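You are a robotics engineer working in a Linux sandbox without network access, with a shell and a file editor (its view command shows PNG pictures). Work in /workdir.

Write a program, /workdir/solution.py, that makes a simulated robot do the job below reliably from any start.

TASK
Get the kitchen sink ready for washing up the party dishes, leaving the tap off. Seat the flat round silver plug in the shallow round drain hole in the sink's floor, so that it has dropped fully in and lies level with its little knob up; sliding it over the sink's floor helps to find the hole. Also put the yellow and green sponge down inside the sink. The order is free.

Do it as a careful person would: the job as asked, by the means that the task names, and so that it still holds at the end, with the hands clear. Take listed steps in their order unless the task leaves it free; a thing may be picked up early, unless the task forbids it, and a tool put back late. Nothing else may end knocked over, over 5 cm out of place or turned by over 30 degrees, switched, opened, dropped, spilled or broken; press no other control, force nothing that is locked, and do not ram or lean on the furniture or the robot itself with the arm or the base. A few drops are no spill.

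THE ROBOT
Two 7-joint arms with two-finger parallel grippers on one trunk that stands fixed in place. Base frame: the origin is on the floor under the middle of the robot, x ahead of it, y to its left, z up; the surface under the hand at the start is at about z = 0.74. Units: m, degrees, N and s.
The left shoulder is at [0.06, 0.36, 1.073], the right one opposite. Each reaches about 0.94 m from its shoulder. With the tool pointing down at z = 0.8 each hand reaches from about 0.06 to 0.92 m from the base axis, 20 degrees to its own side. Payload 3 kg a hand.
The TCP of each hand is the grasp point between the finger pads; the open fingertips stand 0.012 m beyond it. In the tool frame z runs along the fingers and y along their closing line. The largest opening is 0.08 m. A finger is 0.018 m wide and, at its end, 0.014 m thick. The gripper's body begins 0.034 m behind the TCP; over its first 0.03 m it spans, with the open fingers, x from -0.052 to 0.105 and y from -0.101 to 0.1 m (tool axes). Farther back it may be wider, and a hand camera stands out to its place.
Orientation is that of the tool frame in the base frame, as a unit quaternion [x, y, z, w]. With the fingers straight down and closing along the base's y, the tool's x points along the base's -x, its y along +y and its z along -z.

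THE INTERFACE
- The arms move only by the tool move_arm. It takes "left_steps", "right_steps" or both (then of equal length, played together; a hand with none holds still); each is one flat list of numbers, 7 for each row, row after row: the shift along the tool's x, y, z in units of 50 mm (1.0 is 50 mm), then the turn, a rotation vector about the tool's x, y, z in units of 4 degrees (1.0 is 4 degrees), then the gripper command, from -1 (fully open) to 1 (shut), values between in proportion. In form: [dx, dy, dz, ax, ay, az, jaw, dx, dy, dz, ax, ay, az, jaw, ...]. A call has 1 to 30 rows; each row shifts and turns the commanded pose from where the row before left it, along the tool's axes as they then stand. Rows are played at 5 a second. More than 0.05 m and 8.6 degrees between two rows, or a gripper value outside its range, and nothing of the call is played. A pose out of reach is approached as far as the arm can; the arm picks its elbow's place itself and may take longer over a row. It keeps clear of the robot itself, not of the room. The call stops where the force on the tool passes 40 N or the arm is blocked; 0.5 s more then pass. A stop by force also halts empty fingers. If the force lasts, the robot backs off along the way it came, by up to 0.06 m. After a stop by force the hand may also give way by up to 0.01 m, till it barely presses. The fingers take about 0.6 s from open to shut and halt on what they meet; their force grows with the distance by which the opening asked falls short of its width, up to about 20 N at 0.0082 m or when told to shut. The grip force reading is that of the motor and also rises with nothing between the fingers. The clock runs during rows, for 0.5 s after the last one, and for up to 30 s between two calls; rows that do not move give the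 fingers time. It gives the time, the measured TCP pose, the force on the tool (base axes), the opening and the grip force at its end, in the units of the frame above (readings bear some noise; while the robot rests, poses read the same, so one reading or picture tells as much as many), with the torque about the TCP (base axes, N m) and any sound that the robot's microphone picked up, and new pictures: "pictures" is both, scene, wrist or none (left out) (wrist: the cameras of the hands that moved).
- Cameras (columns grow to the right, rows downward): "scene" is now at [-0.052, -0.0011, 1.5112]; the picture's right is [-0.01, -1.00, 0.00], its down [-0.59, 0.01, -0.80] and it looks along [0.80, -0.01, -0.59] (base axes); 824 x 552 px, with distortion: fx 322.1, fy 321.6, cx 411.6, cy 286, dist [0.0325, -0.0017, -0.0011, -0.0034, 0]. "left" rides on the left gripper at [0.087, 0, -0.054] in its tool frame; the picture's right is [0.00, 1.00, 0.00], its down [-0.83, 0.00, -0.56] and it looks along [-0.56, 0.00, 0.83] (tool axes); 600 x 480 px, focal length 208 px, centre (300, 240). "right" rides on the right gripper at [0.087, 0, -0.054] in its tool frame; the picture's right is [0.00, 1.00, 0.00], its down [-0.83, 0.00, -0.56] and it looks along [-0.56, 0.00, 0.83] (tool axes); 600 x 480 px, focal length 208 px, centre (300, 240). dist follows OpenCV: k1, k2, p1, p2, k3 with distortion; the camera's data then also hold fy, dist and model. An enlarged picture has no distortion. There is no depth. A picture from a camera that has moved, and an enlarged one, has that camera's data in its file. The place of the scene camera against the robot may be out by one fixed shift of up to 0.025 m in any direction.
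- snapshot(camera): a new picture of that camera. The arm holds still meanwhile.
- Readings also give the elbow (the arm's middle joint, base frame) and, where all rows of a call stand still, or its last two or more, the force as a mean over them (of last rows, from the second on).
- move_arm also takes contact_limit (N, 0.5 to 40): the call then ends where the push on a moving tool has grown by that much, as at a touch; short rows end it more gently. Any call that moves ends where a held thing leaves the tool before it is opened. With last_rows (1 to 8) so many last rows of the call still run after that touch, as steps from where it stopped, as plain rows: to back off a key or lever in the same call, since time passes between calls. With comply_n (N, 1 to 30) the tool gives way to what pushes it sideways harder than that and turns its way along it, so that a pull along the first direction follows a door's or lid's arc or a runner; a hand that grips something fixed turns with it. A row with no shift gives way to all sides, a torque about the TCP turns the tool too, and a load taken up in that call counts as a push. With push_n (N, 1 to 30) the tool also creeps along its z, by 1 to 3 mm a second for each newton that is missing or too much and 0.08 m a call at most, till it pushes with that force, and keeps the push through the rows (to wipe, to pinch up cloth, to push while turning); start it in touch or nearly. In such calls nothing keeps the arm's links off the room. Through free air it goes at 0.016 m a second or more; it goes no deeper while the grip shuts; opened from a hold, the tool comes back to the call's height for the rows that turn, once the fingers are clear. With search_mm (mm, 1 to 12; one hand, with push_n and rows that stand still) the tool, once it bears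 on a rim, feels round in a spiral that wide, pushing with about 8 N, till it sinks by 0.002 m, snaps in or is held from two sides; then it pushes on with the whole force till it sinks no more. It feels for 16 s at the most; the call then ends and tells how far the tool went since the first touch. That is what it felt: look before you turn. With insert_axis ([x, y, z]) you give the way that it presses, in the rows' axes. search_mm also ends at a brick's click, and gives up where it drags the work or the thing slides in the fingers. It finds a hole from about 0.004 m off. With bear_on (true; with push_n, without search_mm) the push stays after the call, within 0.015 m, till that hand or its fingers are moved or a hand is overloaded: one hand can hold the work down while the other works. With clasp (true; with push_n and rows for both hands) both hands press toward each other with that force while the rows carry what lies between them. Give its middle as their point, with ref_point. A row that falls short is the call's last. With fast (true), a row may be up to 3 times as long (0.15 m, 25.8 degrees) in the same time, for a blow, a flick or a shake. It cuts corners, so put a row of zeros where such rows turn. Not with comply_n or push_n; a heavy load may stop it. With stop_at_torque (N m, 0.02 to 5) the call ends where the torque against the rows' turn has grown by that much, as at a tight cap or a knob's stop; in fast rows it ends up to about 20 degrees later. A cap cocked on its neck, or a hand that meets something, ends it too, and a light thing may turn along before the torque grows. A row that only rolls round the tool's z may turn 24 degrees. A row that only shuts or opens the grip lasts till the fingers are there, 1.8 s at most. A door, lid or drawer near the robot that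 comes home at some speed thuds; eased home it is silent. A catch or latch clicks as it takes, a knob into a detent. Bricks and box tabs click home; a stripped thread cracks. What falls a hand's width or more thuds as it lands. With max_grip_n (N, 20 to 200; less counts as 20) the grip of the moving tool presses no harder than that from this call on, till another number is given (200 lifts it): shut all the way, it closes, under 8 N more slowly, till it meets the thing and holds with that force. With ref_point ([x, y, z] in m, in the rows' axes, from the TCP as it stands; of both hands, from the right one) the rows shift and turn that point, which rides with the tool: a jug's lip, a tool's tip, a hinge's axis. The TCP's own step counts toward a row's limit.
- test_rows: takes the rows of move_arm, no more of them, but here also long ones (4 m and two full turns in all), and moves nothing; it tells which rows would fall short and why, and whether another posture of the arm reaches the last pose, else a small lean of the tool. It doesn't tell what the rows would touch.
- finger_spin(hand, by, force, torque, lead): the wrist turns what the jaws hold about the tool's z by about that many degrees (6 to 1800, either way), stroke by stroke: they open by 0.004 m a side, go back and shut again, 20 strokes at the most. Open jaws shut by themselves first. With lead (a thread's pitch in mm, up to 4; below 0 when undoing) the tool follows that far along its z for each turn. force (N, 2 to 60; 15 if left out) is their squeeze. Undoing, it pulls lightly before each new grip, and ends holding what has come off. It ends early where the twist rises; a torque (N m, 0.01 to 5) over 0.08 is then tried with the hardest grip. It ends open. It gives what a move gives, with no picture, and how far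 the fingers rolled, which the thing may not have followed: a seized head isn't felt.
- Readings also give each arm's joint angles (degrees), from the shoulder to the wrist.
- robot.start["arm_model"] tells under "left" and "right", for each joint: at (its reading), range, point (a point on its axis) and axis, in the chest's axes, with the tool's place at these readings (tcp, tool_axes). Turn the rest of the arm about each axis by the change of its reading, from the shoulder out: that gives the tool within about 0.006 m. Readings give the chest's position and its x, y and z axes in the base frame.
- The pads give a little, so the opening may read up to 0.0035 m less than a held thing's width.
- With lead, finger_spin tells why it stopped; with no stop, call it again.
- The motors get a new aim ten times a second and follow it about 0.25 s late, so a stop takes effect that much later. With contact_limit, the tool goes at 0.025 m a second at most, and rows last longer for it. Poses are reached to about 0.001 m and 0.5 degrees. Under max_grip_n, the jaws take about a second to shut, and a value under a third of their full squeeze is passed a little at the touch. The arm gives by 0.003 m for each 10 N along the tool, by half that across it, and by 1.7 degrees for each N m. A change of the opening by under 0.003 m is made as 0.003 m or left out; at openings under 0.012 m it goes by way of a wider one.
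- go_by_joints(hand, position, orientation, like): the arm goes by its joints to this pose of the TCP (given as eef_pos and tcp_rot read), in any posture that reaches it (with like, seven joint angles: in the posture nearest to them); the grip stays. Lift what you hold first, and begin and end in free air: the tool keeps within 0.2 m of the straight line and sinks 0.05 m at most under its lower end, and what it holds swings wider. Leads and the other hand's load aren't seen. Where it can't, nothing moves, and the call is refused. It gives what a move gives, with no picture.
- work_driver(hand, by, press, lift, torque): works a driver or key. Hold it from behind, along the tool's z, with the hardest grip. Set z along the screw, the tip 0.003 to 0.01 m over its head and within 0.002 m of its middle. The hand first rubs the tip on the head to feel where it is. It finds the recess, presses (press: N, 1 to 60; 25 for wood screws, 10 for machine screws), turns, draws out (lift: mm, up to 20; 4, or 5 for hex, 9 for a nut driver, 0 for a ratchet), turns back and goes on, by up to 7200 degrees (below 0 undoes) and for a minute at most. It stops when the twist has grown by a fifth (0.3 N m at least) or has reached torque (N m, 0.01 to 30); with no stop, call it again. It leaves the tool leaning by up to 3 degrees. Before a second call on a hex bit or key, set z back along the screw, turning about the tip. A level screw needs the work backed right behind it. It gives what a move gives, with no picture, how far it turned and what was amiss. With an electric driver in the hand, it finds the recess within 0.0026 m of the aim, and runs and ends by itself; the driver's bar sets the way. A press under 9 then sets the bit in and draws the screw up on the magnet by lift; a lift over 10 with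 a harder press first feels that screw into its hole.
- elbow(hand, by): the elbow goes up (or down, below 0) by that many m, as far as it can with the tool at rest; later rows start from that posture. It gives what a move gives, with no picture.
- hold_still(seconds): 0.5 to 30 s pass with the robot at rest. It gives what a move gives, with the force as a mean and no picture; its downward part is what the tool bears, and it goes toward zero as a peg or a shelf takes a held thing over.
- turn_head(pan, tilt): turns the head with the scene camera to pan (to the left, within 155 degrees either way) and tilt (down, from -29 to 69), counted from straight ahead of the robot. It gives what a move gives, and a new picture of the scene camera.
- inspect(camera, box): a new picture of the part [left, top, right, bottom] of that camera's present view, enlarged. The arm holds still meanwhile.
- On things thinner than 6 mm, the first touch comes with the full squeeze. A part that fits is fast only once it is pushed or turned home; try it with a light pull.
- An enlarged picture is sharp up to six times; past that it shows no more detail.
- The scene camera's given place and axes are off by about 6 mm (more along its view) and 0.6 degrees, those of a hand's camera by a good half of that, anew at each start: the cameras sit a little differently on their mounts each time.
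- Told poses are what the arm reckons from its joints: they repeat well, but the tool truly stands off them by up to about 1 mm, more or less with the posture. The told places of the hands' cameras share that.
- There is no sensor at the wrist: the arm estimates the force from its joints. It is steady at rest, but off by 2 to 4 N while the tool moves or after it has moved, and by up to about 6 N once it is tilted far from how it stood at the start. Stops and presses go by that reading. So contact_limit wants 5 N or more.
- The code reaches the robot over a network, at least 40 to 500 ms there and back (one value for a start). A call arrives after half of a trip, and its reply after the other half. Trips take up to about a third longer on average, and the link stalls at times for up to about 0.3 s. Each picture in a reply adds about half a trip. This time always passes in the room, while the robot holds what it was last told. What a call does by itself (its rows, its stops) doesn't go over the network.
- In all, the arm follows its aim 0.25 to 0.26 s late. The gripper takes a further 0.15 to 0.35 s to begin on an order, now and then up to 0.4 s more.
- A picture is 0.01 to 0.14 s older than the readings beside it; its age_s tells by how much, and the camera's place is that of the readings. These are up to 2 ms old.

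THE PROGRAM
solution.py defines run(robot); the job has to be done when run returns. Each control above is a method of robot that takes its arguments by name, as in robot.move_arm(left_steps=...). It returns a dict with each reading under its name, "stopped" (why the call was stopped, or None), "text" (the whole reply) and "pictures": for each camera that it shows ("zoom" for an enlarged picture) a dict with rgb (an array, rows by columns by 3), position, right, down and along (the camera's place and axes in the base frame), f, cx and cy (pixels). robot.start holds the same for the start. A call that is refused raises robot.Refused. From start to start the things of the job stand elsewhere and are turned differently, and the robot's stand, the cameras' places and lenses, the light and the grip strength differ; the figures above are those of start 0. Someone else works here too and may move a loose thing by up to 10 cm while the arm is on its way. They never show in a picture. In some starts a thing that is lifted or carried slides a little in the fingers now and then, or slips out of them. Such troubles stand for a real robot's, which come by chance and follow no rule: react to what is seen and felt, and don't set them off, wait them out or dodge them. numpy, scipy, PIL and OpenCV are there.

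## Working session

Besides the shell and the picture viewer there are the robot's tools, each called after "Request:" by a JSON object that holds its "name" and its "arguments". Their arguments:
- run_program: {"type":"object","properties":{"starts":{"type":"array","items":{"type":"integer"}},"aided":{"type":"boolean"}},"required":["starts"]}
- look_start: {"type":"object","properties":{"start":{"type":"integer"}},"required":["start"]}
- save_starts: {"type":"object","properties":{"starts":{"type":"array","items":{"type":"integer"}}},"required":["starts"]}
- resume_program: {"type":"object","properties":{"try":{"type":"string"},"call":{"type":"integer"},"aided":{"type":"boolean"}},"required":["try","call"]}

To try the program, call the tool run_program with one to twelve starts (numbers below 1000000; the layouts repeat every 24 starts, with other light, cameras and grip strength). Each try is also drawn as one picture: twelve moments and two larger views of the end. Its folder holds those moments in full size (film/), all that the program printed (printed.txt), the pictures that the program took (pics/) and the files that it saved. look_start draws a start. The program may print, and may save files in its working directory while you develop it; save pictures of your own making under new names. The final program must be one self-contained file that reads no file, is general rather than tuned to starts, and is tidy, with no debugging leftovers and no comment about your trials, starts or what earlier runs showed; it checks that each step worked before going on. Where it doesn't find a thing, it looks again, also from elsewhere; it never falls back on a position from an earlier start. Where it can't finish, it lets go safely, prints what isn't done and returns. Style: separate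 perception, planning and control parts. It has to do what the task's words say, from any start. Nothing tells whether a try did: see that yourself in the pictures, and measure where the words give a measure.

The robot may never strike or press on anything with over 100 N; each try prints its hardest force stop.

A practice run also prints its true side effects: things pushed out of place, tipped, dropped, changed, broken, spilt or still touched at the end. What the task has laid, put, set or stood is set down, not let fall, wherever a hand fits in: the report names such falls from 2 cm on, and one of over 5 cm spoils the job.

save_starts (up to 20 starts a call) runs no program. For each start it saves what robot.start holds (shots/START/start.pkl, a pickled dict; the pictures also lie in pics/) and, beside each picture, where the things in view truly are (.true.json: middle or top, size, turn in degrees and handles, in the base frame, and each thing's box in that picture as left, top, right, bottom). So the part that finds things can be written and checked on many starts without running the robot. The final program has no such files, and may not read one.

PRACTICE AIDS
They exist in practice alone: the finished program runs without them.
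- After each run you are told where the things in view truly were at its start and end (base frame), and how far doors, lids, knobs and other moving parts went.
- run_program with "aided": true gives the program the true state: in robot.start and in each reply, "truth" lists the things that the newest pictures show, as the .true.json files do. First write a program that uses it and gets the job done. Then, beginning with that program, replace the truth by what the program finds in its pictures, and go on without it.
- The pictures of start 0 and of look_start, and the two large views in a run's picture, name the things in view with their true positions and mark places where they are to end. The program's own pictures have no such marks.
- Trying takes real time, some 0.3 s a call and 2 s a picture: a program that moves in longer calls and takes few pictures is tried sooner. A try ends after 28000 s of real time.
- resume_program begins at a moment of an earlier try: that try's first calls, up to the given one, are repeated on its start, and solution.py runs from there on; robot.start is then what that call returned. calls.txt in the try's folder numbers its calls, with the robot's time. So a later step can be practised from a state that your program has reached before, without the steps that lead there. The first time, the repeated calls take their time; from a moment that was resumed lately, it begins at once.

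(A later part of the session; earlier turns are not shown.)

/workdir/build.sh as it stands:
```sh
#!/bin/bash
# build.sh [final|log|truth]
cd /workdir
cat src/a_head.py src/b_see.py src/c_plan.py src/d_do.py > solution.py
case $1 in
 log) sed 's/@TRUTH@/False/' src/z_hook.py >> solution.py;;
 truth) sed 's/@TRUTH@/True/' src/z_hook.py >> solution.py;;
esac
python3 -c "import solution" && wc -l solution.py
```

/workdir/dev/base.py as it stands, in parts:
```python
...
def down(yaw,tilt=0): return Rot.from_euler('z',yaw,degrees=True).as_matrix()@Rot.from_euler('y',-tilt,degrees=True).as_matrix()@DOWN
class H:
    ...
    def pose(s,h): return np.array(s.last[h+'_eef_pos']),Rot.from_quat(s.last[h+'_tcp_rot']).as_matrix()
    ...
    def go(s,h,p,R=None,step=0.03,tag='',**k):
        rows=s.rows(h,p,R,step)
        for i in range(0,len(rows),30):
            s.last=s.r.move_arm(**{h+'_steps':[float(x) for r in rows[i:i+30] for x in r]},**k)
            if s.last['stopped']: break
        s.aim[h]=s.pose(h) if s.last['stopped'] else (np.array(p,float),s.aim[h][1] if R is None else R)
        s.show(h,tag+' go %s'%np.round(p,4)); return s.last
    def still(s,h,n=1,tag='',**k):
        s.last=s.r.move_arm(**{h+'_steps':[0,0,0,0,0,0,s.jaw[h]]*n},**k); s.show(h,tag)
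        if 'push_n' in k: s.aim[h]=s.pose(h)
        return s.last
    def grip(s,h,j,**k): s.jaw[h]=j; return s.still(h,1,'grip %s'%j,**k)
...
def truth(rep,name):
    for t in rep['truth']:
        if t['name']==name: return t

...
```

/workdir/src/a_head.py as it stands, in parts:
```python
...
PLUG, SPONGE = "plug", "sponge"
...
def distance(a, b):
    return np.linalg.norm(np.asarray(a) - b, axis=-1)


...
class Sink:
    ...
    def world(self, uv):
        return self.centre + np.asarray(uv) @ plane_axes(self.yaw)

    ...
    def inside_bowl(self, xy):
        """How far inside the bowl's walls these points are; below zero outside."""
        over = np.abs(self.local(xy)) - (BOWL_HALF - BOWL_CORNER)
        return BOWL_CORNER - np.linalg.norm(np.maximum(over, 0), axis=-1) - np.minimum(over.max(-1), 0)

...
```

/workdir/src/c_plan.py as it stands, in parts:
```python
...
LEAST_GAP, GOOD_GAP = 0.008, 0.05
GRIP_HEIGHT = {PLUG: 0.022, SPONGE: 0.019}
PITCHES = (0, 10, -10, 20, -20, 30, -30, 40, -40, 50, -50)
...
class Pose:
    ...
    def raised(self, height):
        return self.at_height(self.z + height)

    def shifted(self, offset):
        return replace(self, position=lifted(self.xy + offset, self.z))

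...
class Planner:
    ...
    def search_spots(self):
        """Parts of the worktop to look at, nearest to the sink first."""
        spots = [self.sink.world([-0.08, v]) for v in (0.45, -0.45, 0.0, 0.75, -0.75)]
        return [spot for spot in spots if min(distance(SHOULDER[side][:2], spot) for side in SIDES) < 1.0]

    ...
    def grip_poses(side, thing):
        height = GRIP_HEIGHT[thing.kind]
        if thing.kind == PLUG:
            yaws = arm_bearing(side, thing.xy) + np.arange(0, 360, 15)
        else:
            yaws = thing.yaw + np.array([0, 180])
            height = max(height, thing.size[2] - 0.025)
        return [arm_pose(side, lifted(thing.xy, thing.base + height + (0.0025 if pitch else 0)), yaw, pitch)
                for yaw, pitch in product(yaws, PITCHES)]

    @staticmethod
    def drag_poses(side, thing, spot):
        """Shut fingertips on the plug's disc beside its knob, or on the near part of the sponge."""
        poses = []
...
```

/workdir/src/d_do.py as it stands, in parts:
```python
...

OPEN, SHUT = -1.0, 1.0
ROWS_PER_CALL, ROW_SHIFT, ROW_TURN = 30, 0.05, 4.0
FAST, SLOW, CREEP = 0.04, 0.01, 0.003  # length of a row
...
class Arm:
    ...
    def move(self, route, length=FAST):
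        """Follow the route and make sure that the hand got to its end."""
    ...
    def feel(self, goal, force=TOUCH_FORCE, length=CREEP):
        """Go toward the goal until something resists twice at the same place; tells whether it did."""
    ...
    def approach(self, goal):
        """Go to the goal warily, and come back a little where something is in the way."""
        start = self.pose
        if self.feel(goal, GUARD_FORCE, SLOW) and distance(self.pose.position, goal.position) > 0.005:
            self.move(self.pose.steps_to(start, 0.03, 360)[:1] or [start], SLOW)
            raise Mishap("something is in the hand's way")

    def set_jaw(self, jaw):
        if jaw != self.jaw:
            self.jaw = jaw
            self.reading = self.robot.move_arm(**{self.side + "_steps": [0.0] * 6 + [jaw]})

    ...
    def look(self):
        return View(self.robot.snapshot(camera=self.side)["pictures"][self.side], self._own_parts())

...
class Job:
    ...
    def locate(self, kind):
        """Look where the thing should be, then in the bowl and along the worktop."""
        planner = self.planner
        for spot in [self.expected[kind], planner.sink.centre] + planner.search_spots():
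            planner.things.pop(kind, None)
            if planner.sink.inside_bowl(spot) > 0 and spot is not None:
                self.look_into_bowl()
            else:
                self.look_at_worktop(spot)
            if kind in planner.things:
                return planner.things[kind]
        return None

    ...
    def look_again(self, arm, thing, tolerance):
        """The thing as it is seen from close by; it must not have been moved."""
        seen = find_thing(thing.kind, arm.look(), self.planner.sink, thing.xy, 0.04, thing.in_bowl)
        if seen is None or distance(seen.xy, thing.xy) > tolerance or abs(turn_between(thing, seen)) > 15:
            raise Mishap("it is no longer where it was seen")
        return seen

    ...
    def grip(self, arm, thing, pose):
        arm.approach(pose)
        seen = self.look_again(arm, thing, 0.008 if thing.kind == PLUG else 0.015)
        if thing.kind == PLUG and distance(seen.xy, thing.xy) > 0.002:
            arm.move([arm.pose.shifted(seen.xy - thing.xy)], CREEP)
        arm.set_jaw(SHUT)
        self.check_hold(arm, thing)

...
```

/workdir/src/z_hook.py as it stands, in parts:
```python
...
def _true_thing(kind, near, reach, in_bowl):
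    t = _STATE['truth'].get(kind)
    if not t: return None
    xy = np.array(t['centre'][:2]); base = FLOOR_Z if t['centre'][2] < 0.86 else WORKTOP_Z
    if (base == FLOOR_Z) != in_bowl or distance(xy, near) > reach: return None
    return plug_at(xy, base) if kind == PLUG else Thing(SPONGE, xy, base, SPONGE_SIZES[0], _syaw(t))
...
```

Request:
{"name": "run_program", "arguments": {"starts": [0], "aided": true}}

```text
start 0: the program ran to its end; ended at 675 s after 320 calls; force stops 0; side effects: kitchen sink drain1 plug was dropped, not set down; picture: runs/011_start0/film.png
truly, at the start (base frame, m): plug middle [0.815, 0.141, 0.923], turned 96.0 degrees; kitchen sink plug hole top [0.823, -0.29, 0.74], turned -90.0 degrees; sponge middle [0.682, 0.1, 0.926]; sink bowl inside top [0.793, -0.29, 0.74], turned -90.0 degrees; induction plate heat dial middle [0.577, 0.46, 0.947], turned to 210.0 degrees (shut 210.0, open 0.0); saucepan middle [0.701, 0.498, 1.024], turned -150.0 degrees; saucepan lid middle [0.773, 0.54, 1.09], turned -150.0 degrees; dish cloth middle [0.958, 0.21, 0.913], its own corners [[0.882, 0.287, 0.911], [0.881, 0.28, 0.913], [0.885, 0.281, 0.914], [0.889, 0.284, 0.916]], 27% lying open; tap spout middle [0.989, -0.357, 1.182], turned to 60.0 degrees (shut 0.0, open 60.0); induction plate middle [0.753, 0.54, 0.942], turned -90.0 degrees; top left drawer middle [0.725, 0.403, 0.778], slid to 0.0 (shut 0.0, open 0.475)
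truly, at the end (base frame, m): plug middle [0.674, -0.114, 0.757], turned -115.0 degrees; kitchen sink plug hole top [0.823, -0.29, 0.74], turned -90.0 degrees; sponge middle [0.795, -0.421, 0.756]; sink bowl inside top [0.793, -0.29, 0.74], turned -90.0 degrees; induction plate heat dial middle [0.577, 0.46, 0.947], turned to 210.0 degrees (shut 210.0, open 0.0)
truly, parts that move: induction plate heat dial turns from 210 (shut) to 0 (open) degrees: 210 at the start, 210 to 210 on the way, 210 at the end; tap spout turns from 0 (shut) to 60 (open) degrees: 60 at the start, 60 to 60 on the way, 60 at the end; top left drawer slides from 0 (shut) to 475 (open) mm: 0 at the start, 0 to 0 on the way, 0 at the end; tap lever turns from 0 (shut) to 40 (open) degrees: 0 at the start, 0 to 0 on the way, 0 at the end; second left drawer slides from 0 (shut) to 475 (open) mm: 0 at the start, 0 to 0 on the way, 0 at the end; left sink cupboard door turns from 0 (shut) to 94 (open) degrees: 0 at the start, 0 to 0 on the way, 0 at the end; right sink cupboard door turns from 0 (shut) to 94 (open) degrees: 0 at the start, 0 to 0 on the way, 0 at the end
0.1406, 0.7632] w 0.0000 F [3.2, -1.9, -1.0] stopped in row 2 (right hand): the force on the tool changed by as much as was asked; the 
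  #298 t629.8 r rows 9  -> [0.7476, -0.1984, 0.7614] w 0.0000 F [2.2, -1.0, -1.9] 
  #299 t631.4 r rows 4  -> [0.7478, -0.1986, 0.7967] w 0.0000 F [2.4, -0.6, -2.2] 
  #300 t633.9 r rows 1  -> [0.7472, -0.1995, 0.7965] w 0.0800 F [2.9, -1.1, -2.2] 
  #301 t635.7 r rows 5  -> [0.747, -0.1995, 0.8369] w 0.0800 F [3.3, -1.4, -1.6] 
  #302 t640.5 r rows 20  -> [0.7607, -0.2905, 1.0002] w 0.0800 F [1.4, -0.5, -1.9] 
    see drain [ 0.8217 -0.2858] err [-1.3  4.2]
    see plug bowl [ 0.8168 -0.2857] err ([141.8, -170.7], 0, 0.027) true [0.675, -0.115, 0.757] 140 None
    see sponge bowl [ 0.7918 -0.4172] err ([-3.2, 3.8], 2, 0.032) true [0.795, -0.421, 0.756] None 0.772
MOVE plug right DRAG stage [ 0.694 -0.14   0.76 ] y-53 p-40 -> [ 0.748 -0.199  0.76 ] y-53 p-40 gaps 0.009 0.023
  #306 t647.2 r rows 21  -> [0.693, -0.1395, 0.82] w 0.0800 F [2.3, -1.7, 0.7] 
    see plug bowl [ 0.6815 -0.1159] err ([6.5, -0.9], 0, 0.027) true [0.675, -0.115, 0.757] 140 None
  #308 t649.1 r rows 3  -> [0.693, -0.1402, 0.7942] w 0.0800 F [2.8, -1.1, 0.7] 
  #309 t650.6 r rows 1  -> [0.693, -0.1403, 0.7943] w 0.0000 F [2.8, -1.2, 0.6] 
  #310 t654.0 r rows 14 6 -> [0.6933, -0.1402, 0.7638] w 0.0000 F [3.8, -0.9, 0.1] stopped in row 13 (right hand): the force on the tool changed by as much as was asked; the
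  #311 t655.4 r rows 4 6 -> [0.6938, -0.1401, 0.7635] w 0.0000 F [3.4, -1.3, 0.0] stopped in row 3 (right hand): the force on the tool changed by as much as was asked; the 
  #312 t658.1 r rows 10  -> [0.7467, -0.1989, 0.7613] w 0.0000 F [2.1, -0.7, -1.5] 
  #313 t659.7 r rows 4  -> [0.7471, -0.1986, 0.7968] w 0.0000 F [2.6, -1.4, -2.9] 
  #314 t661.5 r rows 1  -> [0.7471, -0.1986, 0.7966] w 0.0796 F [2.4, -1.3, -3.0] 
  #315 t663.3 r rows 5  -> [0.7473, -0.1987, 0.8369] w 0.0796 F [3.4, -0.5, -3.4] 
  #316 t668.1 r rows 20  -> [0.7629, -0.2903, 0.9995] w 0.0796 F [1.9, -1.3, -2.0] 
    see drain [ 0.8223 -0.2863] err [-0.7  3.7]
    see plug bowl [ 0.8177 -0.2858] err ([143.7, -171.8], 0, 0.027) true [0.674, -0.114, 0.757] 140 None
    see sponge bowl [ 0.7917 -0.4172] err ([-3.3, 3.8], 2, 0.032) true [0.795, -0.421, 0.756] None 0.772
  #319 t673.4 r rows 17  -> [0.3604, -0.4164, 1.2712] w 0.0796 F [1.3, 0.7, -0.9] 
  #320 t674.4 r rows 1  -> [0.3604, -0.4197, 1.2706] w 0.0796 F [-0.3, 2.2, -1.0] 
Not done: the plug is not seated in the drain.
```

```bash
cd /workdir; wc -l src/*; head -62 runs/011_start0/printed.txt | cut -c1-170
```

```text
  127 src/a_head.py
  256 src/b_see.py
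  350 src/c_plan.py
  398 src/d_do.py
   63 src/z_hook.py
 1194 total
  #1 t3.5 l rows 14  -> [0.3596, 0.42, 1.2691] w 0.0800 F [0.2, -0.3, -0.8] 
  #2 t6.5 r rows 11  -> [0.3599, -0.4202, 1.2699] w 0.0800 F [1.6, 0.4, -1.2] 
    see plug top [0.824 0.152] err ([9.0, 11.0], 0, 0.027) true [0.815, 0.141, 0.923] 0 None
    see sponge top [0.684  0.1102] err ([2.0, 10.2], 1, 0.032) true [0.682, 0.1, 0.926] None 0.942
  #4 t14.2 r rows 17  -> [0.7555, -0.2805, 0.9997] w 0.0800 F [1.4, 0.0, -1.6] 
    see drain [ 0.8209 -0.2857] err [-2.1  4.3]
    see plug bowl [ 0.817  -0.2858] err None true [0.815, 0.141, 0.923] 0 None
  #7 t19.9 r rows 18  -> [0.3601, -0.4203, 1.2696] w 0.0800 F [0.8, -0.3, -1.5] 
  #8 t23.1 l rows 12  -> [0.7273, 0.1662, 1.2012] w 0.0800 F [-0.2, 0.5, -0.7] 
    see plug top [0.8139 0.1381] err ([-1.1, -2.9], 0, 0.027) true [0.815, 0.141, 0.923] 0 None
    see sponge top [0.6811 0.0974] err ([-0.9, -2.6], 0, 0.032) true [0.682, 0.1, 0.926] None 0.942
MOVE plug left grip stage [0.815 0.141 0.934] y-151 p-10 -> [0.579 0.025 0.934] y-151 p-10 gaps 0.051 0.051
  #11 t29.0 l rows 20  -> [0.7569, 0.1574, 1.2005] w 0.0800 F [0.8, -0.9, -1.4] 
  #12 t38.4 l rows 22 12 -> [0.8148, 0.1412, 0.9959] w 0.0800 F [0.2, -0.3, -1.0] 
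    see plug top [0.8118 0.1434] err ([-3.2, 2.4], 0, 0.027) true [0.815, 0.141, 0.923] 0 None
  #14 t40.3 l rows 3  -> [0.8152, 0.142, 0.9715] w 0.0800 F [-1.4, 0.4, 0.2] 
  #15 t42.5 l rows 4 12 -> [0.8147, 0.1419, 0.9361] w 0.0800 F [-1.0, 0.1, 0.4] 
    see plug top [0.8134 0.1422] err ([-1.6, 1.2], 0, 0.027) true [0.815, 0.141, 0.923] 0 None
  #17 t44.8 l rows 1  -> [0.8146, 0.1421, 0.936] w 0.0199 F [-1.0, -0.2, 0.1] 
  #18 t46.8 l rows 6  -> [0.8151, 0.1416, 0.9864] w 0.0000 F [1.0, -0.3, -2.3] stopped in row 6 (left hand): the held thing left the tool; the commanded pose is now the 
  #19 t48.3 l rows 1  -> [0.815, 0.1414, 0.9864] w 0.0800 F [1.1, -0.5, -2.7] 
  #20 t49.9 l rows 4  -> [0.815, 0.1416, 1.0269] w 0.0800 F [0.2, 0.7, -1.9] 
Trying the plug again: it slipped out of the fingers.
  #21 t55.7 l rows 25  -> [0.7279, 0.1667, 1.1993] w 0.0800 F [0.9, 0.4, -0.6] 
    see plug top [0.8121 0.1405] err ([-1.9, -2.5], 0, 0.027) true [0.814, 0.143, 0.923] 0 None
    see sponge top [0.6808 0.0973] err ([-1.2, -2.7], 1, 0.032) true [0.682, 0.1, 0.926] None 0.942
MOVE plug left grip stage [0.814 0.143 0.934] y-151 p-10 -> [0.579 0.026 0.934] y-151 p-10 gaps 0.051 0.051
  #24 t61.7 l rows 20  -> [0.756, 0.1592, 1.1996] w 0.0800 F [0.2, 0.2, -0.6] 
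  #25 t71.0 l rows 22 12 -> [0.814, 0.1435, 0.995] w 0.0800 F [0.3, -0.9, -0.9] 
    see plug top [0.8113 0.1459] err ([-2.7, 2.9], 0, 0.027) true [0.814, 0.143, 0.923] 0 None
  #27 t72.9 l rows 3  -> [0.8144, 0.1442, 0.9704] w 0.0800 F [-1.3, -0.3, -0.2] 
  #28 t75.1 l rows 4 12 -> [0.8142, 0.1441, 0.9355] w 0.0800 F [-0.4, -0.9, -1.1] 
  #30 t77.4 l rows 5  -> [0.8143, 0.1446, 0.9749] w 0.0800 F [0.0, 0.8, -1.0] 
Trying the plug again: it is no longer where it was seen.
  #31 t83.6 l rows 27  -> [0.728, 0.1684, 1.201] w 0.0800 F [0.6, -0.1, -1.1] 
    see plug top [0.8197 0.075 ] err ([-1.3, -2.0], 0, 0.027) true [0.821, 0.077, 0.923] 0 None
    see sponge top [0.681  0.0975] err ([-1.0, -2.5], 0, 0.032) true [0.682, 0.1, 0.926] None 0.942
MOVE plug left grip stage [0.821 0.077 0.934] y-170 p-10 -> [0.57  0.019 0.934] y-170 p-10 gaps 0.051 0.051
  #34 t90.1 l rows 23  -> [0.7464, 0.1056, 1.2006] w 0.0800 F [1.2, -0.1, -0.3] 
  #35 t99.6 l rows 23 12 -> [0.8204, 0.079, 0.9957] w 0.0800 F [0.2, -0.4, -1.5] 
    see plug top [0.82   0.0808] err ([-1.0, 3.8], 0, 0.027) true [0.821, 0.077, 0.923] 0 None
  #37 t101.5 l rows 3  -> [0.8203, 0.0786, 0.9713] w 0.0800 F [0.3, -0.2, -0.8] 
  #38 t103.7 l rows 4 12 -> [0.8206, 0.0788, 0.9355] w 0.0800 F [-0.3, -1.3, -0.8] 
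    see plug top None err None true [0.821, 0.077, 0.923] 0 None
  #40 t106.2 l rows 1  -> [0.8206, 0.0786, 0.9359] w 0.0203 F [-0.5, -1.5, -0.8] 
  #41 t108.2 l rows 6  -> [0.8209, 0.0788, 0.9855] w 0.0203 F [-0.1, 0.8, -1.3] 
  #42 t110.7 l rows 8  -> [0.5686, 0.0208, 0.9609] w 0.0203 F [-1.1, -1.0, -2.4] 
  #43 t113.6 l rows 11 6 -> [0.5699, 0.02, 0.9357] w 0.0203 F [-1.0, -1.9, -0.7] stopped in row 11 (left hand): the force on the tool changed by as much as was asked; the
  #44 t115.0 l rows 3 6 -> [0.5699, 0.0201, 0.9357] w 0.0203 F [-1.7, -1.3, -0.6] stopped in row 3 (left hand): the force on the tool changed by as much as was asked; the
  #45 t116.8 l rows 1  -> [0.5699, 0.02, 0.9357] w 0.0800 F [-1.4, -1.5, -0.8] 
  #46 t118.5 l rows 5  -> [0.5692, 0.0202, 0.975] w 0.0800 F [-0.1, -0.6, -0.6] 
  #47 t125.3 l rows 30  -> [0.3668, 0.4043, 1.2672] w 0.0800 F [0.2, -0.1, -1.1] 
  #48 t126.3 l rows 1  -> [0.3588, 0.4196, 1.2693] w 0.0800 F [0.0, -0.7, -1.0] 
  #49 t129.4 r rows 11  -> [0.5049, -0.0272, 1.1991] w 0.0800 F [0.8, -0.3, -1.7] 
    see plug top [0.5653 0.0227] err ([-4.7, 2.7], 0, 0.027) true [0.57, 0.02, 0.923] 0 None
    see sponge top [0.6764 0.1026] err ([-5.6, 2.6], 1, 0.032) true [0.682, 0.1, 0.926] None 0.942
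MOVE plug right grip final [0.57  0.02  0.932] y37 p0 -> [ 0.825 -0.289  0.762] y31 p0 gaps 0.049 0.052
  #52 t132.2 r rows 3  -> [0.5689, 0.0205, 1.1996] w 0.0800 F [-0.5, -1.7, -1.3] 
  #53 t141.4 r rows 21 12 -> [0.5686, 0.0207, 0.9916] w 0.0800 F [0.0, -0.5, 0.6] 
    see plug top [0.5668 0.0206] err ([-3.2, 0.6], 0, 0.027) true [0.57, 0.02, 0.923] 0 None
  #55 t143.3 r rows 3  -> [0.5687, 0.0208, 0.9665] w 0.0800 F [0.2, -0.9, -0.6] 
  #56 t145.5 r rows 4 12 -> [0.5688, 0.0208, 0.9315] w 0.0800 F [0.9, -0.3, -0.1] 
```

View /workdir/runs/011_start0/film.png

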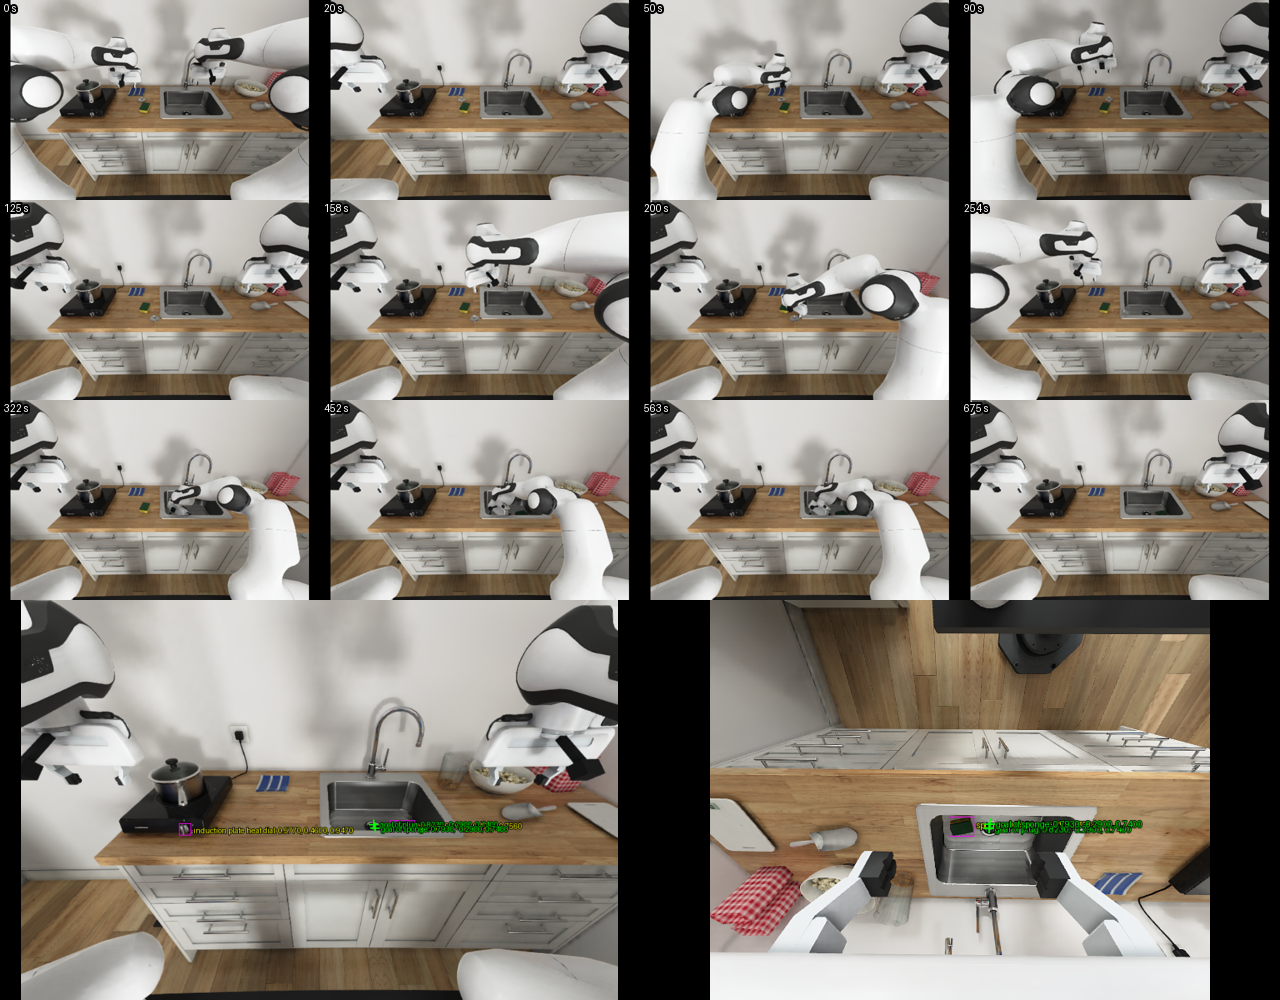

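```bash
cd /workdir; sed -n '63,200p' runs/011_start0/printed.txt | grep -nE "MOVE|Trying|left the|see plug|w 0.0[12]" | cut -c1-175 | head -60
```

```text
1:    see plug top [0.5685 0.0212] err ([-1.5, 1.2], 0, 0.027) true [0.57, 0.02, 0.923] 0 None
2:  #58 t147.8 r rows 1  -> [0.5689, 0.0208, 0.9318] w 0.0195 F [1.2, -0.4, -0.4] 
3:  #59 t149.2 r rows 3  -> [0.5686, 0.0207, 0.9561] w 0.0203 F [0.6, -0.9, -3.1] 
4:  #60 t150.1 r rows 16  -> [0.5744, 0.0142, 0.9559] w 0.0000 F [1.0, 0.3, -1.8] stopped in row 1 (right hand): the held thing left the tool; the commanded pose is now the
7:Trying the plug again: it slipped out of the fingers.
9:    see plug top [0.5656 0.0235] err ([-3.4, 2.5], 0, 0.027) true [0.569, 0.021, 0.923] 0 None
11:MOVE plug right grip final [0.569 0.021 0.932] y7 p0 -> [ 0.825 -0.289  0.762] y1 p0 gaps 0.049 0.052
14:    see plug top [0.5673 0.0231] err ([-1.7, 2.1], 0, 0.027) true [0.569, 0.021, 0.923] 0 None
17:    see plug top [0.5667 0.022 ] err ([-2.3, 1.0], 0, 0.027) true [0.569, 0.021, 0.923] 0 None
18:  #72 t175.8 r rows 1  -> [0.5689, 0.0207, 0.9323] w 0.0195 F [0.4, -0.4, -1.8] 
19:  #73 t177.3 r rows 3  -> [0.5688, 0.0203, 0.9576] w 0.0000 F [0.6, -0.4, -2.7] stopped in row 3 (right hand): the held thing left the tool; the commanded pose is now the
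22:Trying the plug again: it slipped out of the fingers.
24:    see plug top [0.566  0.0229] err ([-3.0, 2.9], 0, 0.027) true [0.569, 0.02, 0.923] 0 None
26:MOVE plug right grip final [0.569 0.02  0.932] y142 p0 -> [ 0.825 -0.289  0.762] y136 p0 gaps 0.049 0.052
29:    see plug top [0.5712 0.0184] err ([2.2, -1.6], 0, 0.027) true [0.569, 0.02, 0.923] 0 None
32:    see plug top [0.5709 0.0181] err ([1.9, -1.9], 0, 0.027) true [0.569, 0.02, 0.923] 0 None
33:  #85 t204.6 r rows 1  -> [0.5693, 0.02, 0.9327] w 0.0199 F [0.1, -0.1, -0.3] 
34:  #86 t206.0 r rows 3  -> [0.5689, 0.0198, 0.957] w 0.0137 F [1.5, 0.8, -3.4] 
37:Trying the plug again: the fingers do not hold it.
39:    see plug top [0.5649 0.0231] err ([-4.1, 2.1], 0, 0.027) true [0.569, 0.021, 0.923] 0 None
41:MOVE plug right grip final [0.569 0.021 0.932] y7 p0 -> [ 0.825 -0.289  0.762] y1 p0 gaps 0.049 0.052
44:    see plug top [0.5674 0.0232] err ([-1.6, 2.2], 0, 0.027) true [0.569, 0.021, 0.923] 0 None
47:    see plug top [0.5673 0.022 ] err ([-1.7, 1.0], 0, 0.027) true [0.569, 0.021, 0.923] 0 None
48:  #98 t233.2 r rows 1  -> [0.5686, 0.0208, 0.9323] w 0.0199 F [0.7, 0.8, -0.4] 
49:  #99 t234.6 r rows 3  -> [0.5693, 0.0207, 0.957] w 0.0199 F [-0.4, 0.2, -3.1] 
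50:  #100 t236.6 r rows 16  -> [0.6833, -0.1172, 0.9576] w 0.0000 F [2.0, -0.6, -3.1] stopped in row 5 (right hand): the held thing left the tool; the commanded pose is now th
53:Trying the plug again: it slipped out of the fingers.
56:    see plug bowl [ 0.8177 -0.2859] err None true [0.632, -0.054, 0.926] 1 None
59:    see plug bowl [ 0.8173 -0.2863] err None true [0.632, -0.054, 0.926] 1 None
62:    see plug top None err None true [0.632, -0.054, 0.926] 1 None
64:MOVE plug right grip final [ 0.632 -0.054  0.932] y43 p0 -> [ 0.823 -0.29   0.762] y46 p0 gaps 0.049 0.052
68:    see plug top None err None true [0.632, -0.054, 0.926] 1 None
71:    see plug top None err None true [0.632, -0.054, 0.926] 1 None
72:  #120 t278.0 r rows 1  -> [0.6315, -0.0541, 0.9328] w 0.0203 F [0.9, 1.0, -0.5] 
73:  #121 t279.4 r rows 3  -> [0.6322, -0.0539, 0.9577] w 0.0203 F [0.4, 1.1, -3.7] 
74:  #122 t280.9 r rows 13  -> [0.7251, -0.1683, 0.9571] w 0.0000 F [0.9, 0.0, -1.5] stopped in row 4 (right hand): the held thing left the tool; the commanded pose is now the
77:Trying the plug again: it slipped out of the fingers.
80:    see plug bowl [ 0.8176 -0.286 ] err ([129.6, -155.0], 0, 0.027) true [0.688, -0.131, 0.757] 140 None
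81:MOVE plug right DRAG stage [ 0.705 -0.156  0.76 ] y-55 p-30 -> [ 0.76  -0.214  0.76 ] y-55 p-30 gaps 0.014 0.034
83:    see plug bowl None err None true [0.688, -0.131, 0.757] 140 None
94:    see plug bowl [ 0.8168 -0.2857] err ([128.8, -163.7], 0, 0.027) true [0.688, -0.122, 0.757] 140 None
95:MOVE plug right DRAG stage [ 0.704 -0.145  0.76 ] y126 p20 -> [ 0.756 -0.206  0.76 ] y126 p20 gaps 0.009 0.019
97:    see plug bowl None err None true [0.688, -0.122, 0.757] 140 None
108:MOVE sponge right grip final [0.682 0.1   0.929] y-12 p0 -> [ 0.795 -0.421  0.759] y-74 p0 gaps 0.046 0.033
115:  #162 t363.9 r rows 1  -> [0.6829, 0.0999, 0.9273] w 0.0273 F [0.3, 0.2, 0.6] 
116:  #163 t365.3 r rows 3  -> [0.6822, 0.0996, 0.9524] w 0.0238 F [0.9, -0.8, -3.5] 
117:  #164 t370.0 r rows 19  -> [0.7945, -0.421, 0.7841] w 0.0230 F [1.2, -0.1, -1.6] 
118:  #165 t373.3 r rows 11 6 -> [0.795, -0.4214, 0.7566] w 0.0230 F [-0.1, -0.7, 0.6] stopped in row 11 (right hand): the force on the tool changed by as much as was asked; t
119:  #166 t374.4 r rows 2 6 -> [0.7951, -0.4214, 0.7559] w 0.0230 F [-2.2, -1.5, 5.0] 
125:    see plug bowl [ 0.8168 -0.2866] err ([129.8, -164.6], 0, 0.027) true [0.687, -0.122, 0.757] 140 None
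129:    see plug bowl [ 0.8169 -0.2865] err ([129.9, -164.5], 0, 0.027) true [0.687, -0.122, 0.757] 140 None
133:    see plug bowl [ 0.8169 -0.2865] err ([129.9, -164.5], 0, 0.027) true [0.687, -0.122, 0.757] 140 None
135:MOVE plug right DRAG stage [ 0.703 -0.145  0.76 ] y126 p20 -> [ 0.756 -0.206  0.76 ] y126 p20 gaps 0.008 0.019
137:    see plug bowl None err None true [0.687, -0.122, 0.757] 140 None
```

```bash
cd /workdir; cp dev/base.py solution.py; cat >> solution.py <<'E'
def run(robot):
    h=H(robot); h.show=lambda *a,**k:None
    P=np.array(truth(robot.start,'plug')['centre']); s='left' if P[1]>0 else 'right'
    if s=='right': h.go('left',[0.36,0.42,1.27],down(0))
    R=down(0)
    def plug(): return np.array(truth(h.last,'plug')['centre'])
    h.go(s,[P[0],P[1],1.0],R,pictures='wrist')
    for dz,k in [(0.022,{}),(0.0195,{}),(0.025,{}),(0.022,dict(max_grip_n=100)),(0.0195,{}),(0.022,{}),(0.025,{}),(0.0195,{})]:
        for _ in range(3):
            P=plug(); h.go(s,[P[0],P[1],0.97],R); h.go(s,[P[0],P[1],0.91+dz],R,step=0.01); h.still(s,1,pictures='wrist')
            if np.linalg.norm((plug()-P)[:2])<0.003: break
            h.go(s,[P[0],P[1],0.97],R,pictures='wrist')
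        h.grip(s,1,**k); out=['dz %.4f %s w %.4f f %.0f |'%(dz,k,h.last[s+'_gripper_width'],h.last[s+'_finger_force'])]; t0=h.last['time']
        h.go(s,[P[0],P[1],0.91+dz+0.025],R,step=0.01)
        for i in range(8):
            t=truth(h.last,'plug'); out.append('%.1f: %.0f/%d w%.1f'%(h.last['time']-t0,(t['foot_top_z'][0]-h.pose(s)[0][2])*1000,t['tilt'],h.last[s+'_gripper_width']*1000))
            if h.last[s+'_gripper_width']<0.005: break
            h.still(s,1)
        print(' '.join(out))
        if h.last[s+'_gripper_width']>0.005: h.go(s,[P[0],P[1],0.91+dz-0.003],R,step=0.003,contact_limit=6)
        h.grip(s,-1); h.go(s,[P[0],P[1],0.97],R,pictures='wrist')
E
cp solution.py dev/exp_grip.py
```

```text
(no output)
```

Request:
{"name": "run_program", "arguments": {"starts": [0,1], "aided": true}}

```text
start 0: the program ran to its end; ended at 167 s after 125 calls; force stops 0; side effects: none; picture: runs/012_start0/film.png
truly, at the start (base frame, m): plug middle [0.815, 0.141, 0.923], turned 96.0 degrees; kitchen sink plug hole top [0.823, -0.29, 0.74], turned -90.0 degrees; sponge middle [0.682, 0.1, 0.926]; sink bowl inside top [0.793, -0.29, 0.74], turned -90.0 degrees; induction plate heat dial middle [0.577, 0.46, 0.947], turned to 210.0 degrees (shut 210.0, open 0.0); saucepan middle [0.701, 0.498, 1.024], turned -150.0 degrees; saucepan lid middle [0.773, 0.54, 1.09], turned -150.0 degrees; dish cloth middle [0.958, 0.21, 0.913], its own corners [[0.882, 0.287, 0.911], [0.881, 0.28, 0.913], [0.885, 0.281, 0.914], [0.889, 0.284, 0.916]], 27% lying open; tap spout middle [0.989, -0.357, 1.182], turned to 60.0 degrees (shut 0.0, open 60.0); induction plate middle [0.753, 0.54, 0.942], turned -90.0 degrees; top left drawer middle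 [0.725, 0.403, 0.778], slid to 0.0 (shut 0.0, open 0.475)
truly, at the end (base frame, m): plug middle [0.801, 0.2, 0.923], turned 101.0 degrees; kitchen sink plug hole top [0.823, -0.29, 0.74], turned -90.0 degrees; sponge middle [0.682, 0.1, 0.926]; sink bowl inside top [0.793, -0.29, 0.74], turned -90.0 degrees; dish cloth middle [0.958, 0.21, 0.913], its own corners [[0.882, 0.287, 0.911], [0.881, 0.28, 0.913], [0.885, 0.281, 0.914], [0.889, 0.284, 0.916]], 27% lying open; top left drawer middle [0.725, 0.403, 0.778], slid to 0.0 (shut 0.0, open 0.475); induction plate cord middle [1.032, 0.395, 0.955]; induction plate middle [0.753, 0.54, 0.942], turned -90.0 degrees; induction plate heat dial middle [0.577, 0.46, 0.947], turned to 210.0 degrees (shut 210.0, open 0.0); induction plate plug middle [1.086, 0.37, 1.11], turned -90.0 degrees; tap spout middle [0.989, -0.357, 1.182], turned to 60.0 degrees (shut 0.0, open 60.0); second left drawer middle [0.725, 0.403, 0.635], slid to 0.0 (shut 0.0, open 0.475)
truly, parts that move: induction plate heat dial turns from 210 (shut) to 0 (open) degrees: 210 at the start, 210 to 210 on the way, 210 at the end; tap spout turns from 0 (shut) to 60 (open) degrees: 60 at the start, 60 to 60 on the way, 60 at the end; top left drawer slides from 0 (shut) to 475 (open) mm: 0 at the start, 0 to 0 on the way, 0 at the end; second left drawer slides from 0 (shut) to 475 (open) mm: 0 at the start, 0 to 0 on the way, 0 at the end
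dz 0.0220 {} w 0.0199 f 20 | 1.4: -22/0 w19.9 2.4: -22/0 w19.9 3.4: -22/0 w19.9 4.4: -22/0 w19.9 5.4: -22/0 w19.9 6.3: -22/0 w19.9 7.3: -22/0 w19.9 8.3: -22/0 w19.9
dz 0.0195 {} w 0.0203 f 20 | 1.4: -18/0 w20.3 2.3: -18/0 w20.3 3.3: -18/0 w20.3 4.3: -18/0 w20.3 5.3: -18/0 w20.3 6.3: -18/0 w20.3 7.3: -18/0 w20.3 8.2: -18/0 w20.3
dz 0.0250 {} w 0.0199 f 20 | 1.4: -50/1 w13.3 2.0: -50/0 w0.0
dz 0.0220 {'max_grip_n': 100} w 0.0195 f 20 | 1.4: -22/0 w19.5 2.4: -22/0 w19.5 3.3: -23/0 w19.5 4.3: -22/0 w19.5 5.3: -23/0 w19.5 6.3: -23/0 w19.5 7.3: -22/0 w19.5 8.3: -22/0 w19.5
dz 0.0195 {} w 0.0203 f 20 | 1.4: -19/0 w20.3 2.4: -19/0 w20.3 3.4: -19/0 w20.3 4.4: -19/0 w20.3 5.4: -19/0 w20.3 6.3: -19/0 w20.3 7.3: -19/0 w20.3 8.3: -19/0 w20.3
dz 0.0220 {} w 0.0195 f 20 | 1.4: -22/0 w19.5 2.4: -22/0 w19.5 3.3: -22/0 w19.5 4.3: -22/0 w19.5 5.3: -22/0 w19.5 6.3: -22/0 w19.5 7.3: -22/0 w19.5 8.3: -22/0 w19.5
dz 0.0250 {} w 0.0199 f 19 | 1.4: -25/0 w19.9 2.4: -25/0 w19.9 3.4: -24/0 w19.9 4.4: -25/0 w19.9 5.3: -25/0 w19.9 6.3: -24/0 w19.9 7.3: -24/0 w19.9 8.3: -25/0 w19.9
dz 0.0195 {} w 0.0199 f 20 | 1.4: -19/0 w19.9 2.4: -20/0 w19.9 3.3: -19/0 w19.9 4.3: -19/0 w19.9 5.3: -19/0 w19.9 6.3: -19/0 w19.9 7.3: -19/0 w19.9 8.3: -19/0 w19.9

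start 1: the program ran to its end; ended at 128 s after 112 calls; force stops 0; side effects: none; picture: runs/012_start1/film.png
truly, at the start (base frame, m): plug middle [0.597, 0.01, 0.923], turned -18.0 degrees; kitchen sink plug hole top [0.823, -0.39, 0.74], turned -90.0 degrees; sponge middle [0.693, 0.14, 0.926]; sink bowl inside top [0.793, -0.39, 0.74], turned -90.0 degrees; induction plate heat dial middle [0.577, 0.36, 0.947], turned to 210.0 degrees (shut 210.0, open 0.0); tap spout middle [0.989, -0.457, 1.182], turned to 60.0 degrees (shut 0.0, open 60.0)
truly, at the end (base frame, m): plug middle [0.601, 0.015, 0.923], turned -2.0 degrees; kitchen sink plug hole top [0.823, -0.39, 0.74], turned -90.0 degrees; sponge middle [0.693, 0.14, 0.926]; sink bowl inside top [0.793, -0.39, 0.74], turned -90.0 degrees; induction plate heat dial middle [0.577, 0.36, 0.947], turned to 210.0 degrees (shut 210.0, open 0.0); top left drawer middle [0.725, 0.303, 0.778], slid to 0.0 (shut 0.0, open 0.475); dish cloth middle [0.958, 0.11, 0.913], its own corners [[0.882, 0.187, 0.911], [0.881, 0.18, 0.913], [0.885, 0.181, 0.914], [0.889, 0.184, 0.916]], 27% lying open; tap spout middle [0.989, -0.457, 1.182], turned to 60.0 degrees (shut 0.0, open 60.0); saucepan middle [0.701, 0.398, 1.024], turned -150.0 degrees
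truly, parts that move: induction plate heat dial turns from 210 (shut) to 0 (open) degrees: 210 at the start, 210 to 210 on the way, 210 at the end; tap spout turns from 0 (shut) to 60 (open) degrees: 60 at the start, 60 to 60 on the way, 60 at the end; top left drawer slides from 0 (shut) to 475 (open) mm: 0 at the start, 0 to 0 on the way, 0 at the end; second left drawer slides from 0 (shut) to 475 (open) mm: 0 at the start, 0 to 0 on the way, 0 at the end
dz 0.0220 {} w 0.0198 f 34 | 1.2: -22/0 w19.8 2.1: -22/0 w19.8 2.9: -22/0 w19.8 3.7: -22/0 w19.8 4.5: -22/0 w19.8 5.4: -22/0 w19.8 6.2: -22/0 w19.8 7.0: -22/0 w19.8
dz 0.0195 {} w 0.0201 f 34 | 1.2: -20/0 w20.1 2.1: -20/0 w20.1 2.9: -20/0 w20.1 3.7: -20/0 w20.1 4.6: -20/0 w20.1 5.4: -20/0 w20.1 6.2: -20/0 w20.1 7.0: -20/0 w20.1
dz 0.0250 {} w 0.0198 f 34 | 1.2: -25/0 w19.8 2.0: -26/0 w19.8 2.9: -26/0 w19.8 3.7: -26/0 w19.8 4.5: -26/0 w19.8 5.4: -26/0 w19.8 6.2: -26/0 w19.8 7.0: -26/0 w19.8
dz 0.0220 {'max_grip_n': 100} w 0.0198 f 34 | 1.3: -22/0 w19.8 2.1: -22/0 w19.8 3.0: -22/0 w19.8 3.8: -22/0 w19.8 4.6: -22/0 w19.8 5.5: -22/0 w19.8 6.3: -22/0 w19.8 7.1: -22/0 w19.8
dz 0.0195 {} w 0.0201 f 34 | 1.2: -20/0 w20.1 2.1: -19/0 w20.1 2.9: -19/0 w20.1 3.8: -19/0 w20.1 4.6: -19/0 w20.1 5.4: -19/0 w20.1 6.2: -19/0 w20.1 7.0: -19/0 w20.1
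dz 0.0220 {} w 0.0201 f 34 | 1.4: -47/0 w0.0
dz 0.0250 {} w 0.0198 f 34 | 1.2: -50/2 w21.0 1.7: -50/0 w0.0
dz 0.0195 {} w 0.0195 f 34 | 1.2: -20/0 w19.5 2.0: -20/0 w19.5 2.8: -20/0 w19.5 3.7: -20/0 w19.5 4.5: -20/0 w19.5 5.4: -20/0 w19.5 6.2: -20/0 w19.5 7.0: -20/0 w19.5
```

```bash
cd /workdir; python3 - <<'E'
s=open('src/d_do.py').read()
s=s.replace('''        arm.approach(pose)
        seen = self.look_again(arm, thing, 0.008 if thing.kind == PLUG else 0.015)
        if thing.kind == PLUG and distance(seen.xy, thing.xy) > 0.002:
            arm.move([arm.pose.shifted(seen.xy - thing.xy)], CREEP)
        arm.set_jaw(SHUT)
''','''        if thing.kind == PLUG:
            arm.approach(pose.raised(0.007))
            pose = pose.shifted(self.look_again(arm, thing, 0.008).xy - thing.xy)
            arm.set_jaw(HALF_OPEN)
            arm.move([pose.raised(0.006)], CREEP)
            arm.feel(pose.raised(-0.004))
        else:
            arm.approach(pose)
            self.look_again(arm, thing, 0.015)
        arm.set_jaw(SHUT)
''').replace('OPEN, SHUT = -1.0, 1.0','OPEN, HALF_OPEN, SHUT = -1.0, 0.0, 1.0')
s=s.replace('''        for spot in [self.expected[kind], planner.sink.centre] + planner.search_spots():
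            planner.things.pop(kind, None)
            if planner.sink.inside_bowl(spot) > 0 and spot is not None:''','''        expected = self.expected[kind]
        for spot in [expected] + sorted(planner.search_spots(), key=lambda spot: distance(spot, expected)):
            planner.things.pop(kind, None)
            if planner.sink.inside_bowl(spot) > 0:''')
open('src/d_do.py','w').write(s)
s=open('src/c_plan.py').read()
s=s.replace('GRIP_HEIGHT = {PLUG: 0.022,','GRIP_HEIGHT = {PLUG: 0.02,')
s=s.replace('''        """Parts of the worktop to look at, nearest to the sink first."""
        spots = [self.sink.world([-0.08, v]) for v in (0.45, -0.45, 0.0, 0.75, -0.75)]''','''        """The bowl and the parts of the worktop that are worth a look."""
        spots = self.sink.world([[0, 0], [-0.22, 0], [-0.08, 0.42], [-0.08, -0.42], [-0.08, 0.75], [-0.08, -0.75]])''')
open('src/c_plan.py','w').write(s)
s=open('src/z_hook.py').read()
s=s.replace("    if not t: return None\n","    if not t or (kind == PLUG and t['tilt'] > 20): return None\n")
open('src/z_hook.py','w').write(s)
E
cat > dev/summ.py <<'E'
import sys,re,glob
for d in sys.argv[1:]:
    L=open(d+'/printed.txt').read().split('\n'); print('==',d)
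    for l in L:
        if l.startswith('MOVE'): print('  ',re.sub(r'\s+',' ',l)[5:])
        elif 'left the tool' in l: print('      LOST',re.sub(r'\s+',' ',l)[:95])
        elif l.startswith('  #') and 'stopped' in l and 'as much as was asked' not in l: print('      STOP',l[:200])
        elif l.startswith('  #') and ' test ' in l: print('      ',l[:160])
        elif l and not l.startswith('  ') and 'slipped out' not in l: print('   >',l[:200])
E
./build.sh truth
```

```text
1200 solution.py
```

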